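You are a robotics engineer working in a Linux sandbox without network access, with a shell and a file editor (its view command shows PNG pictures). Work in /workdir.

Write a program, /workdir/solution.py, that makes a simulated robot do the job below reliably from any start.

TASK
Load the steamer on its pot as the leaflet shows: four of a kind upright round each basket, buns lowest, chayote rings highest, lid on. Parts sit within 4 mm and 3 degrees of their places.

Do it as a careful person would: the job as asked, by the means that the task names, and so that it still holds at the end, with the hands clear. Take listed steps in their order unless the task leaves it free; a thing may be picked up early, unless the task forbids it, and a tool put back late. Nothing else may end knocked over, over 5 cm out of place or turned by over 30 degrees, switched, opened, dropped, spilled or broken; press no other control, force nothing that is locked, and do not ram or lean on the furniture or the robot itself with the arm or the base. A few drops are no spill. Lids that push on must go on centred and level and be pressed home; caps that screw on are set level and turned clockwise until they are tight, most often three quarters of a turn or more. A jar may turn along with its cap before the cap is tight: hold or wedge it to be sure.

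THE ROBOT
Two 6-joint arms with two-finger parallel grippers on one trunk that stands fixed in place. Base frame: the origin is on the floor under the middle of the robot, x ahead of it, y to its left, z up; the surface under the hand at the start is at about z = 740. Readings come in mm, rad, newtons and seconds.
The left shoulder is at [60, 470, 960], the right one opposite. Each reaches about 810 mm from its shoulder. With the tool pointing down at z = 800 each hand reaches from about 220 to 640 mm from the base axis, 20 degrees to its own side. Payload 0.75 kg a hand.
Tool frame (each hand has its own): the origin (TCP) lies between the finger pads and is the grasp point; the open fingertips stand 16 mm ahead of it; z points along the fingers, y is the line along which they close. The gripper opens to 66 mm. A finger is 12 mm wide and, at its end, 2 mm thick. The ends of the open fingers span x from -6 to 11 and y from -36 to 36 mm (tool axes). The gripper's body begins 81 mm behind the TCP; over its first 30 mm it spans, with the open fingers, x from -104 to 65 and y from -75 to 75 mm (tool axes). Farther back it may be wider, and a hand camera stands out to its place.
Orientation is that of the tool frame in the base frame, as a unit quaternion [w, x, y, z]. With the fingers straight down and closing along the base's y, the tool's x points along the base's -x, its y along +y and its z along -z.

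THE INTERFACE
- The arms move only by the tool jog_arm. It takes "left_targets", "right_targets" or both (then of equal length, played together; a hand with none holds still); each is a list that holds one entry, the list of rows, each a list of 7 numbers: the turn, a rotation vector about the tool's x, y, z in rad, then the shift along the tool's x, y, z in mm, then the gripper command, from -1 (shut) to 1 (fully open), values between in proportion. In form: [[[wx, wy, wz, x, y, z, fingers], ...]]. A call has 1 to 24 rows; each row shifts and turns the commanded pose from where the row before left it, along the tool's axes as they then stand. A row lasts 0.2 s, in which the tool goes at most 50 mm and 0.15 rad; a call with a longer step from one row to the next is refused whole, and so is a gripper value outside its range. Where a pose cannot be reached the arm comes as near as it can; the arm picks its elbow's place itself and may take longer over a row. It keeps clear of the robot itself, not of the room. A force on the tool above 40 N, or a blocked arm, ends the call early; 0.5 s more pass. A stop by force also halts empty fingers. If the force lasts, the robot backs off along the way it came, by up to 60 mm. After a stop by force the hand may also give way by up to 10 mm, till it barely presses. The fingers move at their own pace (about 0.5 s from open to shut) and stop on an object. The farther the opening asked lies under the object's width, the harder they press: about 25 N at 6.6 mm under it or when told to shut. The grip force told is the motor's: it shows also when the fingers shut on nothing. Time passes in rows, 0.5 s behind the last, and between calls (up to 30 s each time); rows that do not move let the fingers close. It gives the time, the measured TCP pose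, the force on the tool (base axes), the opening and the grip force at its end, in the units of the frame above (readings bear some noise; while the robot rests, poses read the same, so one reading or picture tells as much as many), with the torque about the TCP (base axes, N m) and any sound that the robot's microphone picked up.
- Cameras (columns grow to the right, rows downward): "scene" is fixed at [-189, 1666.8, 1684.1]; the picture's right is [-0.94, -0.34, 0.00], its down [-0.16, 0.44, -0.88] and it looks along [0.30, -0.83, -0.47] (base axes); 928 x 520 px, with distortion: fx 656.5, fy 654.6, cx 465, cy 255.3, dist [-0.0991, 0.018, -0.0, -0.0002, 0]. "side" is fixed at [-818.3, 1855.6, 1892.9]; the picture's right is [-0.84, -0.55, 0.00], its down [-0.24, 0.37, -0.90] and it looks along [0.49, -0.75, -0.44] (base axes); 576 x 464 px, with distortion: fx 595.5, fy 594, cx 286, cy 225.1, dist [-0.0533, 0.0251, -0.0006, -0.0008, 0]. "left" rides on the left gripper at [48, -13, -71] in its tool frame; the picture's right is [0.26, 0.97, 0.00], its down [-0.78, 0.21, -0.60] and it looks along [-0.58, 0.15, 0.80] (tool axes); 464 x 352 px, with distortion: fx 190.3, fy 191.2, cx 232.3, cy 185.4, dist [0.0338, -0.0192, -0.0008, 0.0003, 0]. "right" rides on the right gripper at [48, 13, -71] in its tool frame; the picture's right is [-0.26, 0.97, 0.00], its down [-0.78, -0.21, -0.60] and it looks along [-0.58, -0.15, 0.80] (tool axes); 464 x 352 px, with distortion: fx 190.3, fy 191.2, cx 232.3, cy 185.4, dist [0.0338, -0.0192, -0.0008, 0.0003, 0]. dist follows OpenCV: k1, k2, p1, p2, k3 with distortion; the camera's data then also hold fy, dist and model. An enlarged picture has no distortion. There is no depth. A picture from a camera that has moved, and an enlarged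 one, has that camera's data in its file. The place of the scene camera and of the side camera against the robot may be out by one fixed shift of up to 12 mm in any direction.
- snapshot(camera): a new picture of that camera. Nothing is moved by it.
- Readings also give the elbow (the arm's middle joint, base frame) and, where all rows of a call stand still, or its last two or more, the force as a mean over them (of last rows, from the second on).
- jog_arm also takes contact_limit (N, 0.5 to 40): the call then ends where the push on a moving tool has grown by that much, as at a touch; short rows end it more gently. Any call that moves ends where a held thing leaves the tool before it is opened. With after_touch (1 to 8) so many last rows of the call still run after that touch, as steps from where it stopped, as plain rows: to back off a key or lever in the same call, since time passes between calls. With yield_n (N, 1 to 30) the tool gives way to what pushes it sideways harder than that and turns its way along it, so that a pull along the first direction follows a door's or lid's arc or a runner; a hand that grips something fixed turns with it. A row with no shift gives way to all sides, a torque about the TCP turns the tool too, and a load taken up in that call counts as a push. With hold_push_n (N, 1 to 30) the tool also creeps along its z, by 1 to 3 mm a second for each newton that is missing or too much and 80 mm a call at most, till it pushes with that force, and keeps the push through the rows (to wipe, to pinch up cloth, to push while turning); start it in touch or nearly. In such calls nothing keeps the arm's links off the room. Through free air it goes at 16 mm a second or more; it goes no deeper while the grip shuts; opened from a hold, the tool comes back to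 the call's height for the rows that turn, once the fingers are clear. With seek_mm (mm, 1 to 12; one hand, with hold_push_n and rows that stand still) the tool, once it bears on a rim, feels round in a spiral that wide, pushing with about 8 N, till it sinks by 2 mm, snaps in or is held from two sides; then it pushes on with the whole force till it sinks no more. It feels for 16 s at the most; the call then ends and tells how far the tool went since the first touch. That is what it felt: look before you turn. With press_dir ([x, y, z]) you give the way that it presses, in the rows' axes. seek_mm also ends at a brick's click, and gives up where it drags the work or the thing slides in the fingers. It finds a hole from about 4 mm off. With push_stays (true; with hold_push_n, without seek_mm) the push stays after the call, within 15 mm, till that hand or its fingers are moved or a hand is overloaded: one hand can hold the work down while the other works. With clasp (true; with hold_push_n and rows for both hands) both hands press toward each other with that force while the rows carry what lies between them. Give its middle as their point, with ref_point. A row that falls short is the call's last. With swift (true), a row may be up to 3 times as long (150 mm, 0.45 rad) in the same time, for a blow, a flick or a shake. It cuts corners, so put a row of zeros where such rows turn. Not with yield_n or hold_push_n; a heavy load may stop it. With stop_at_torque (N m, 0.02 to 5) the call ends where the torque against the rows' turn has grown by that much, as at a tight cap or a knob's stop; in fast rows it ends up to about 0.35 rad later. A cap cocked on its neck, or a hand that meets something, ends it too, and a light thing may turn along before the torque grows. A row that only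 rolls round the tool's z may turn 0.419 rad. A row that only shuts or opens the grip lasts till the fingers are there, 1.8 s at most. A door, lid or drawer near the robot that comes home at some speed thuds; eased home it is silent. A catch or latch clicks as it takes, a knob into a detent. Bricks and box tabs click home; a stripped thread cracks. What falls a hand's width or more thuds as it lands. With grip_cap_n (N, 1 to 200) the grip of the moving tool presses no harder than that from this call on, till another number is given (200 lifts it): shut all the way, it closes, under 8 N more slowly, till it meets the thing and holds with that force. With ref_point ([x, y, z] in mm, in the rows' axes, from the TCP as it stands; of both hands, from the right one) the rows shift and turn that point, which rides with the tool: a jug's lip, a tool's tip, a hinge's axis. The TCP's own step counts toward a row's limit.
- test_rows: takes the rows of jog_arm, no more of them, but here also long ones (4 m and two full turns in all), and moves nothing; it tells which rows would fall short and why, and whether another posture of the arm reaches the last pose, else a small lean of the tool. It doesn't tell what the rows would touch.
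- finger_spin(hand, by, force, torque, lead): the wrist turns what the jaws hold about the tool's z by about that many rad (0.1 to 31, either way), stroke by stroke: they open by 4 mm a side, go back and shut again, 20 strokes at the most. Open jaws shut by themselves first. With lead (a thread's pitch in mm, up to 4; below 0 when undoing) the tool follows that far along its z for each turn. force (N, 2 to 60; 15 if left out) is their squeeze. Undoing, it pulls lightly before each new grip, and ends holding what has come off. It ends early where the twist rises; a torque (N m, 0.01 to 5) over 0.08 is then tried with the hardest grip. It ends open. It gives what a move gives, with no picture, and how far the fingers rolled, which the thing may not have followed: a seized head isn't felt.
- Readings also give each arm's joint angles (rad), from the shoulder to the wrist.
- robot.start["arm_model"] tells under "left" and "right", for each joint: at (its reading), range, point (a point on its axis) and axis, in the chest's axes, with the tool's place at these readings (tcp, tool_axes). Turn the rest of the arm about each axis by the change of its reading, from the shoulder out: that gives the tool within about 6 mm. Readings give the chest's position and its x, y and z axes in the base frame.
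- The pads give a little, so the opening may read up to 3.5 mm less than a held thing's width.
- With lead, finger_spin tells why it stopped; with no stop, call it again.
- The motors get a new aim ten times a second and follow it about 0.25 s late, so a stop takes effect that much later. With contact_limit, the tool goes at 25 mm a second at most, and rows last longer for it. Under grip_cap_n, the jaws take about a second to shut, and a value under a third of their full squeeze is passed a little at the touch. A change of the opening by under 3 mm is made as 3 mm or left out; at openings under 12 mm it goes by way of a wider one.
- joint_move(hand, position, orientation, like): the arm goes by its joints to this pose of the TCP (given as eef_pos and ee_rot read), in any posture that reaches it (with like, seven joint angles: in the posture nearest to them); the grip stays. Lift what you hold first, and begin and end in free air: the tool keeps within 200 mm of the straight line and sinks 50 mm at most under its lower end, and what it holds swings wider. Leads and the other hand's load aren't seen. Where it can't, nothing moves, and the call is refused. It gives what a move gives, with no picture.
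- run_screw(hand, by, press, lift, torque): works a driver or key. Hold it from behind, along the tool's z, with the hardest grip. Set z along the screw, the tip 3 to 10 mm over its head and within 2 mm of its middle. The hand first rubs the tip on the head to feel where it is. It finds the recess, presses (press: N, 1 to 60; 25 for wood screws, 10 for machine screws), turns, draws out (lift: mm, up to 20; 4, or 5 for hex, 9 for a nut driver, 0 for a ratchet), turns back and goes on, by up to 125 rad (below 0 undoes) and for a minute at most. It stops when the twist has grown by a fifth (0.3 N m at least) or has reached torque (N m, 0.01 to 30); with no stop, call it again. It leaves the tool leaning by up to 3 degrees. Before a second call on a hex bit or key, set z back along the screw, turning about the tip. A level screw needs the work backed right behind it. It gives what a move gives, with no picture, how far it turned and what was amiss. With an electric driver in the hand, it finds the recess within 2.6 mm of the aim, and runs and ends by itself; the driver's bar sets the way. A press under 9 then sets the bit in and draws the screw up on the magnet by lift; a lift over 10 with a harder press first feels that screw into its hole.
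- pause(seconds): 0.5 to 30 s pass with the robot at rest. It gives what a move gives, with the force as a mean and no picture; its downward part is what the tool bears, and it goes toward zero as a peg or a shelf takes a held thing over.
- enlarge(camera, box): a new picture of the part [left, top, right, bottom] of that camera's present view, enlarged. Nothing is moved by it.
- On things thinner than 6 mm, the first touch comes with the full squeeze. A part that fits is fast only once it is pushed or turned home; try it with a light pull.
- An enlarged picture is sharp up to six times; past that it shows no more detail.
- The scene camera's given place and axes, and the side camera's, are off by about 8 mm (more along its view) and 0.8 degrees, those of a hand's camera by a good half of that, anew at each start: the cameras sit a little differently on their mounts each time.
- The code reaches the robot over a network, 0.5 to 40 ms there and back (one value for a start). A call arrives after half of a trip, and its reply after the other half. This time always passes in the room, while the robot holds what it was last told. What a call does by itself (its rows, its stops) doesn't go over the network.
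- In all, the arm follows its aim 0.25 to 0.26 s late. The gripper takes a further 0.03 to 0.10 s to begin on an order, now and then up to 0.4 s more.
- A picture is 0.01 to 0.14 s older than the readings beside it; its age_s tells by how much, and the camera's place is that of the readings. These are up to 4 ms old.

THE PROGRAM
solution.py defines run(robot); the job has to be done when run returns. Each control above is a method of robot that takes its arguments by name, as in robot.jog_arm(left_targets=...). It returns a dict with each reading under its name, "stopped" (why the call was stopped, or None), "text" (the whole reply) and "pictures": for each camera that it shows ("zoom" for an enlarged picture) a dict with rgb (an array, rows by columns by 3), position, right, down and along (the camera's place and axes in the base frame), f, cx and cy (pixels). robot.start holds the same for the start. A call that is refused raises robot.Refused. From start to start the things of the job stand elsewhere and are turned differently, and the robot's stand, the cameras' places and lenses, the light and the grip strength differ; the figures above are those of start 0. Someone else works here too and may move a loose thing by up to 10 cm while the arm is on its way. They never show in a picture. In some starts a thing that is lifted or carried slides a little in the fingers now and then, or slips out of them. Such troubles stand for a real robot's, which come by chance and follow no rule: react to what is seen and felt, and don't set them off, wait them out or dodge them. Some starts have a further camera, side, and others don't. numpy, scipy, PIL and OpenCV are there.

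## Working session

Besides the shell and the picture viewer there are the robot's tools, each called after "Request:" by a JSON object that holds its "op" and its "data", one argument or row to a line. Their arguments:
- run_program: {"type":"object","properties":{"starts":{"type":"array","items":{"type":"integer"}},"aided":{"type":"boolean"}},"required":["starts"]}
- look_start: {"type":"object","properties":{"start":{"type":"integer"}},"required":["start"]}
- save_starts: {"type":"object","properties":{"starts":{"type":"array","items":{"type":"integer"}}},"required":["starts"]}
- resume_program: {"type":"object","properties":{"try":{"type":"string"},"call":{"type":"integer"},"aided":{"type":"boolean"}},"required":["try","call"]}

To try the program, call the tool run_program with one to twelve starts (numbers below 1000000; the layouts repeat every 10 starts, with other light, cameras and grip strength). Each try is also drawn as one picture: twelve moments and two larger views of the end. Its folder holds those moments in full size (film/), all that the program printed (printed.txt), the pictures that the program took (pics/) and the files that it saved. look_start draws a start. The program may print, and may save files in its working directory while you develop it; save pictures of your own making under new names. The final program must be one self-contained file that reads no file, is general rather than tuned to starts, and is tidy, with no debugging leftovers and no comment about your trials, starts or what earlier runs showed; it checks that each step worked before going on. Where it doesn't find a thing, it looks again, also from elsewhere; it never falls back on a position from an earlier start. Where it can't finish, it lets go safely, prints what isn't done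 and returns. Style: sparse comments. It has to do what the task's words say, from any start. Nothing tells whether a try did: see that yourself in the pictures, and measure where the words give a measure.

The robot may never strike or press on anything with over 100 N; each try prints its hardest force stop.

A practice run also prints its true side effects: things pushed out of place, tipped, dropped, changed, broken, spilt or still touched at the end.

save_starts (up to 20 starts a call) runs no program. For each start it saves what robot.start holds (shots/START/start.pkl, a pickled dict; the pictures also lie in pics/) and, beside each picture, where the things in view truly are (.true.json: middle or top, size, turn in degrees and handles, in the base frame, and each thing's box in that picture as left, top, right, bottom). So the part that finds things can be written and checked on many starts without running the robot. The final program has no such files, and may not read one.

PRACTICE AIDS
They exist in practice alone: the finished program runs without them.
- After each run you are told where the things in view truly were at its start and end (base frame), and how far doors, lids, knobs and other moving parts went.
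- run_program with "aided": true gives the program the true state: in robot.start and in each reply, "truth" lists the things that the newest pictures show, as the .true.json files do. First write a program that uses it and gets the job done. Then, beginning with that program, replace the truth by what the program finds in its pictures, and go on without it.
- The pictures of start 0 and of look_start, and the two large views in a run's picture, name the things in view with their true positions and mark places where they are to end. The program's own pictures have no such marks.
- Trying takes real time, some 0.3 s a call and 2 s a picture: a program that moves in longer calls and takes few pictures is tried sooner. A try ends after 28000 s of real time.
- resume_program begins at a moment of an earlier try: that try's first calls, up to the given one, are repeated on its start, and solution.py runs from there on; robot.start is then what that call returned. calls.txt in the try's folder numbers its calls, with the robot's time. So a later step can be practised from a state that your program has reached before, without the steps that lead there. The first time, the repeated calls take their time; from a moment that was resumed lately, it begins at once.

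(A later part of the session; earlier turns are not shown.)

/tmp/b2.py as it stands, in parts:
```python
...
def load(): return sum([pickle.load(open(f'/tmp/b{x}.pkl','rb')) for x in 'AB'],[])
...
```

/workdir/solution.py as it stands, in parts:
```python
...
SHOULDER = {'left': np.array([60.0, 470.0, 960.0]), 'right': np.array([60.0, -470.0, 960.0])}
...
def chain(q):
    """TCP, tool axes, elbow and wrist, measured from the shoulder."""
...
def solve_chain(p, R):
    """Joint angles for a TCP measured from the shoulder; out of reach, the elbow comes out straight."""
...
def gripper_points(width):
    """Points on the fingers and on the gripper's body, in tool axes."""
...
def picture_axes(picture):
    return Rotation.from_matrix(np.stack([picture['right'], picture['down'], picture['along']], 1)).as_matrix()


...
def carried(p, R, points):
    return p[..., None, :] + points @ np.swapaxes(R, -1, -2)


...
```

View /workdir/v/a.png

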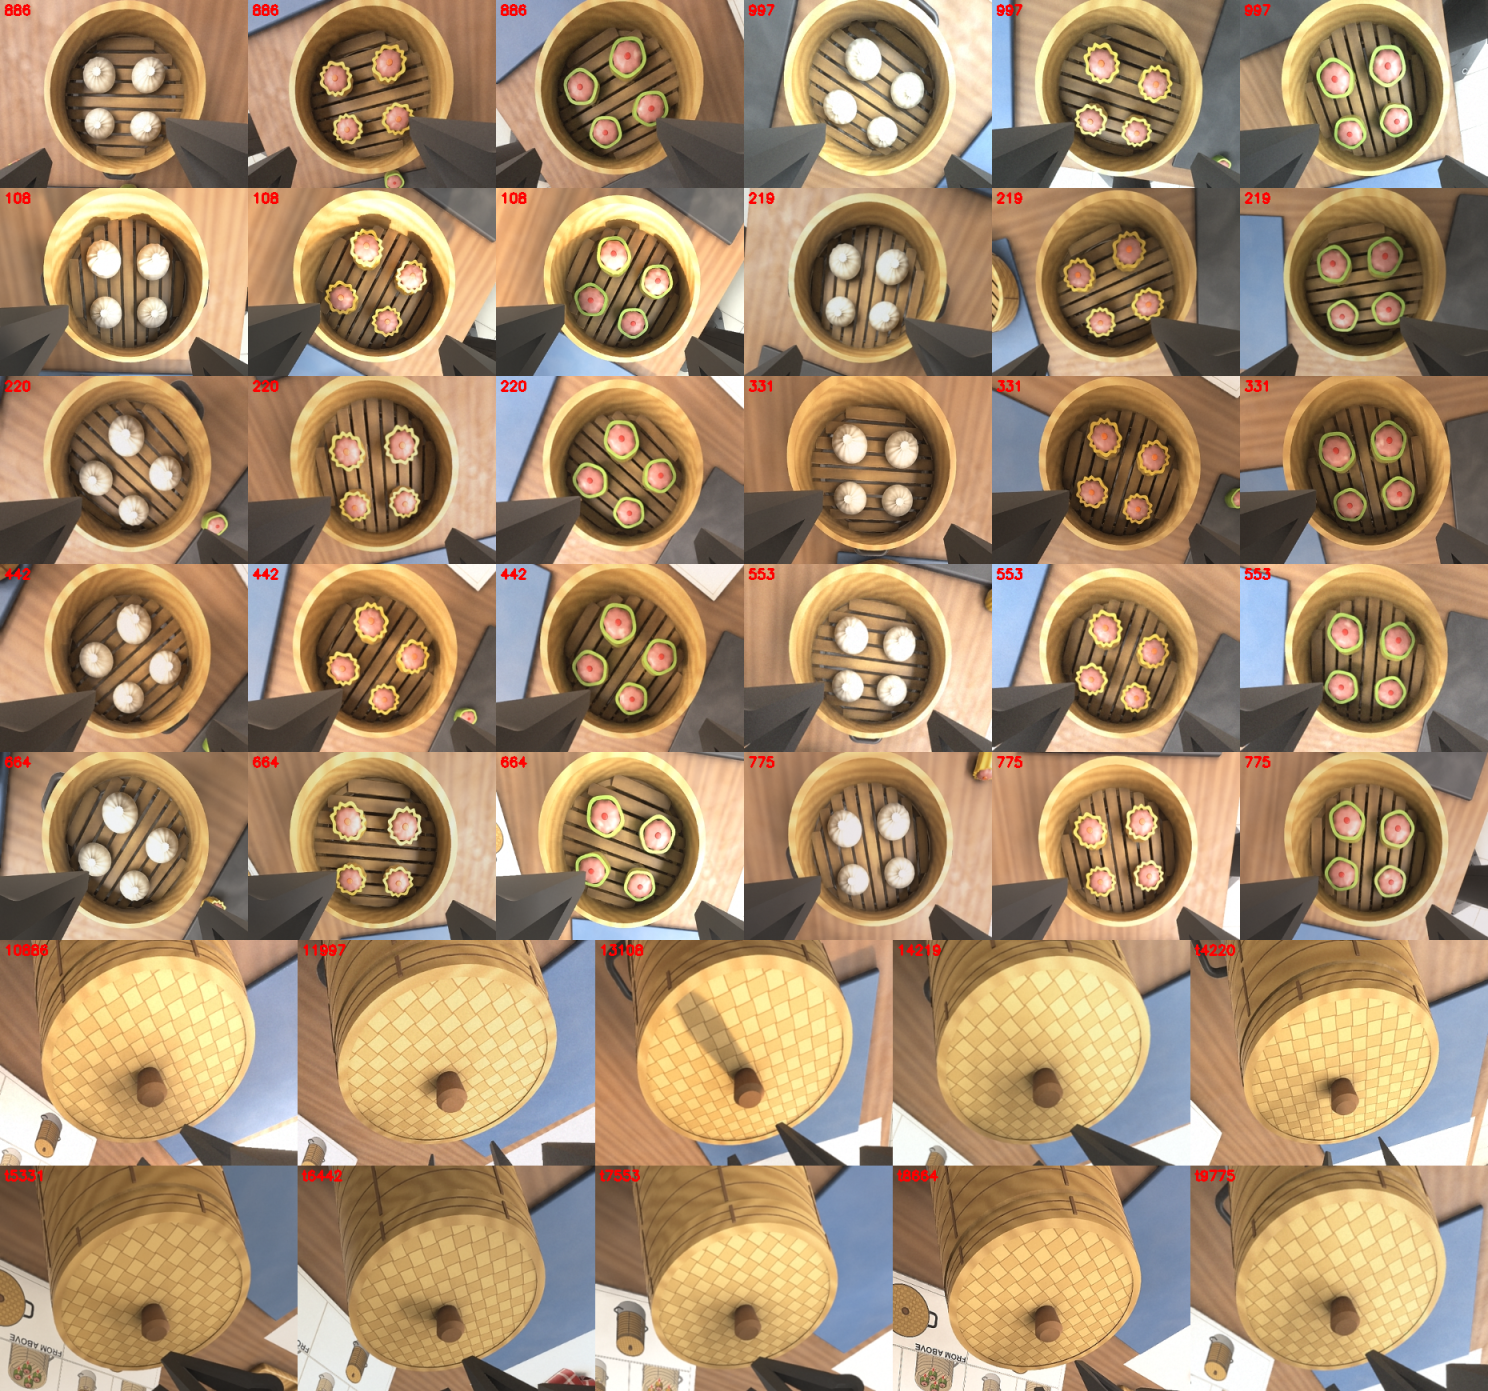

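View /workdir/v/b.png

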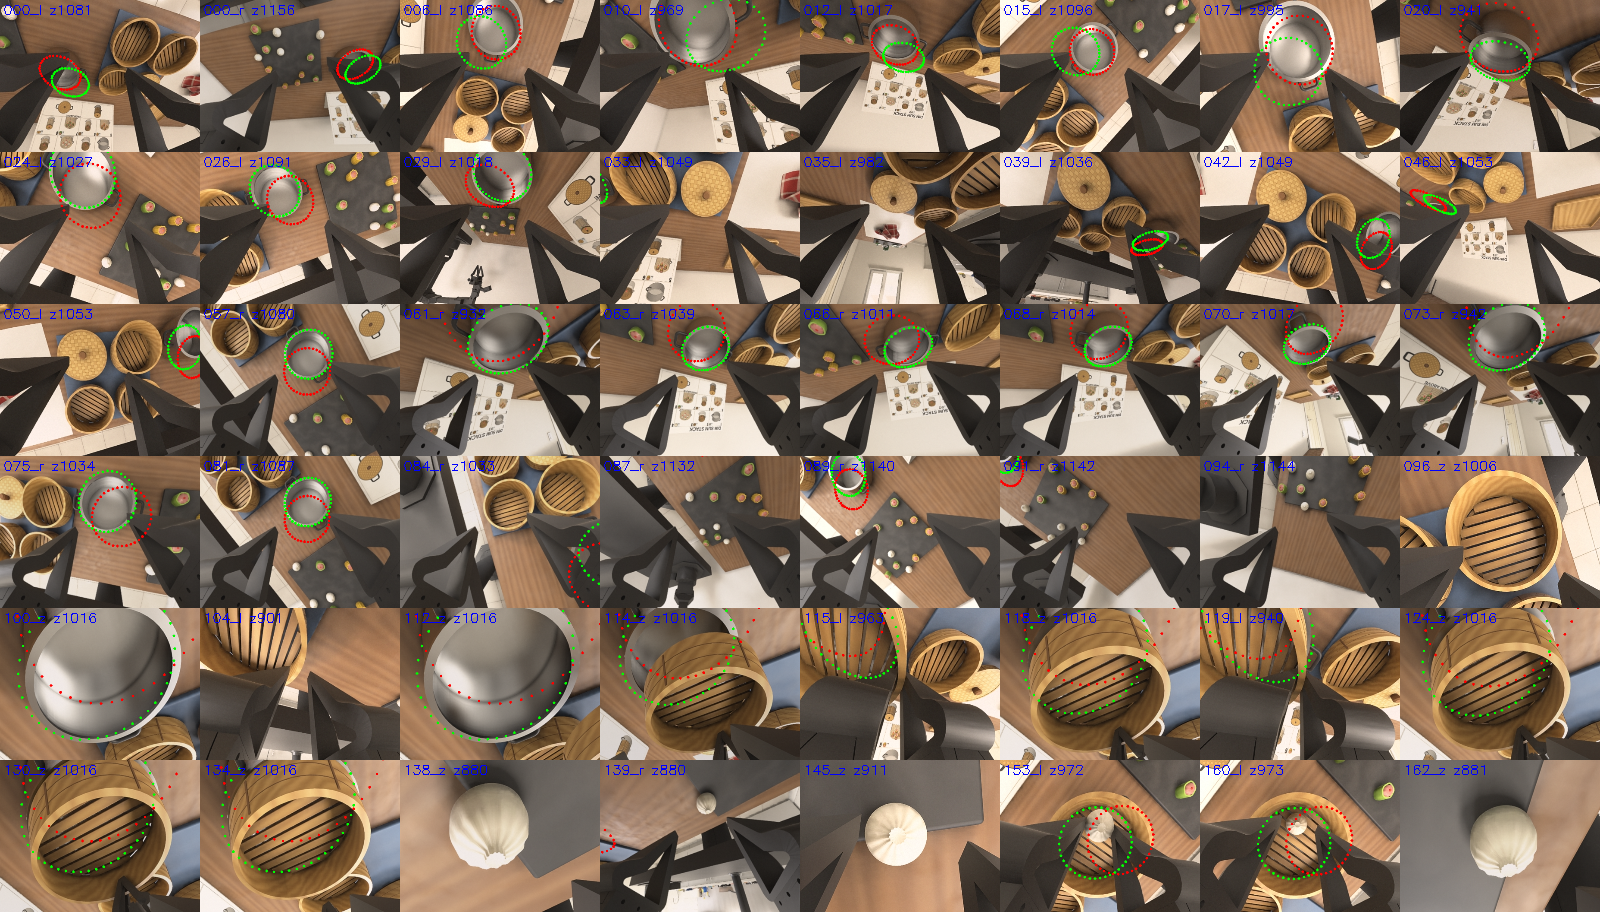

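```bash
cd /workdir && python3 - <<'EOF'
exec(open('/workdir/dev/load.py').read())
M=Rotation.from_matrix(np.array([[0.26,0.97,0],[-0.78,0.21,-0.60],[-0.58,0.15,0.80]]).T).as_matrix()
Q=[]
for n in ('017','020'):
    j=json.load(open(f'/workdir/runs/035_start5331/pics/{n}_left.json'))
    R=picture_axes(j)@M.T;p=np.array(j['position'])-R@[48,-13,-71];Q.append(solve_chain(p-SHOULDER['left'],R))
p,R=chain(np.linspace(*Q,21))[:2]
pts=carried(p+SHOULDER['left'],R,np.concatenate(gripper_points(66)))
print('lowest hand point on the way',pts[...,2].min(1).round())
EOF
cmp solution.py dev/final_v2.py && cmp solution.py runs/035_start5331/solution.py && cmp solution.py runs/034_start210/solution.py && echo same file; grep -nE "open\(|pickle|truth|imread|imwrite|self\.log" solution.py; grep -n "# " solution.py | grep -v -- "-----"; cat runs/03[45]_*/printed.txt | sort | uniq -c
```

```text
lowest hand point on the way [897. 891. 885. 880. 876. 872. 868. 866. 864. 862. 861. 861. 860. 861. 861. 863. 865. 868. 871. 875. 879.]
same file
1498:    def in_the_open(self, view, point):
1508:               and self.in_the_open(view, piece.at) and view.sees(circle(piece.at, 30, 8)).all()]
1512:            if doubts < 2 and self.in_the_open(view, guess.at) and stands_apart(guess, seen):
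27:WORK_AREA = np.array([480.0, 60.0, POT_RIM])  # where the search begins: between the hands, in reach of both
28:BEHIND_POT = np.array([330.0, 0.0, 0.0])  # room that is kept free for the leaflet
193:    # base shift, base tilt, joint offsets, give of joints 1 to 4 per N m, camera shift, camera turn
374:    # A lit inner wall can be as bright as the rim; the outer edge then counts alone where it is an outline.
627:        # A fit that covers only part of the rim may have slid onto the inner wall.
842:    # A bun's shading pulls its middle aside, and an edge with wood on its inner side is not the bun's.
     20 The steamer is loaded.
```

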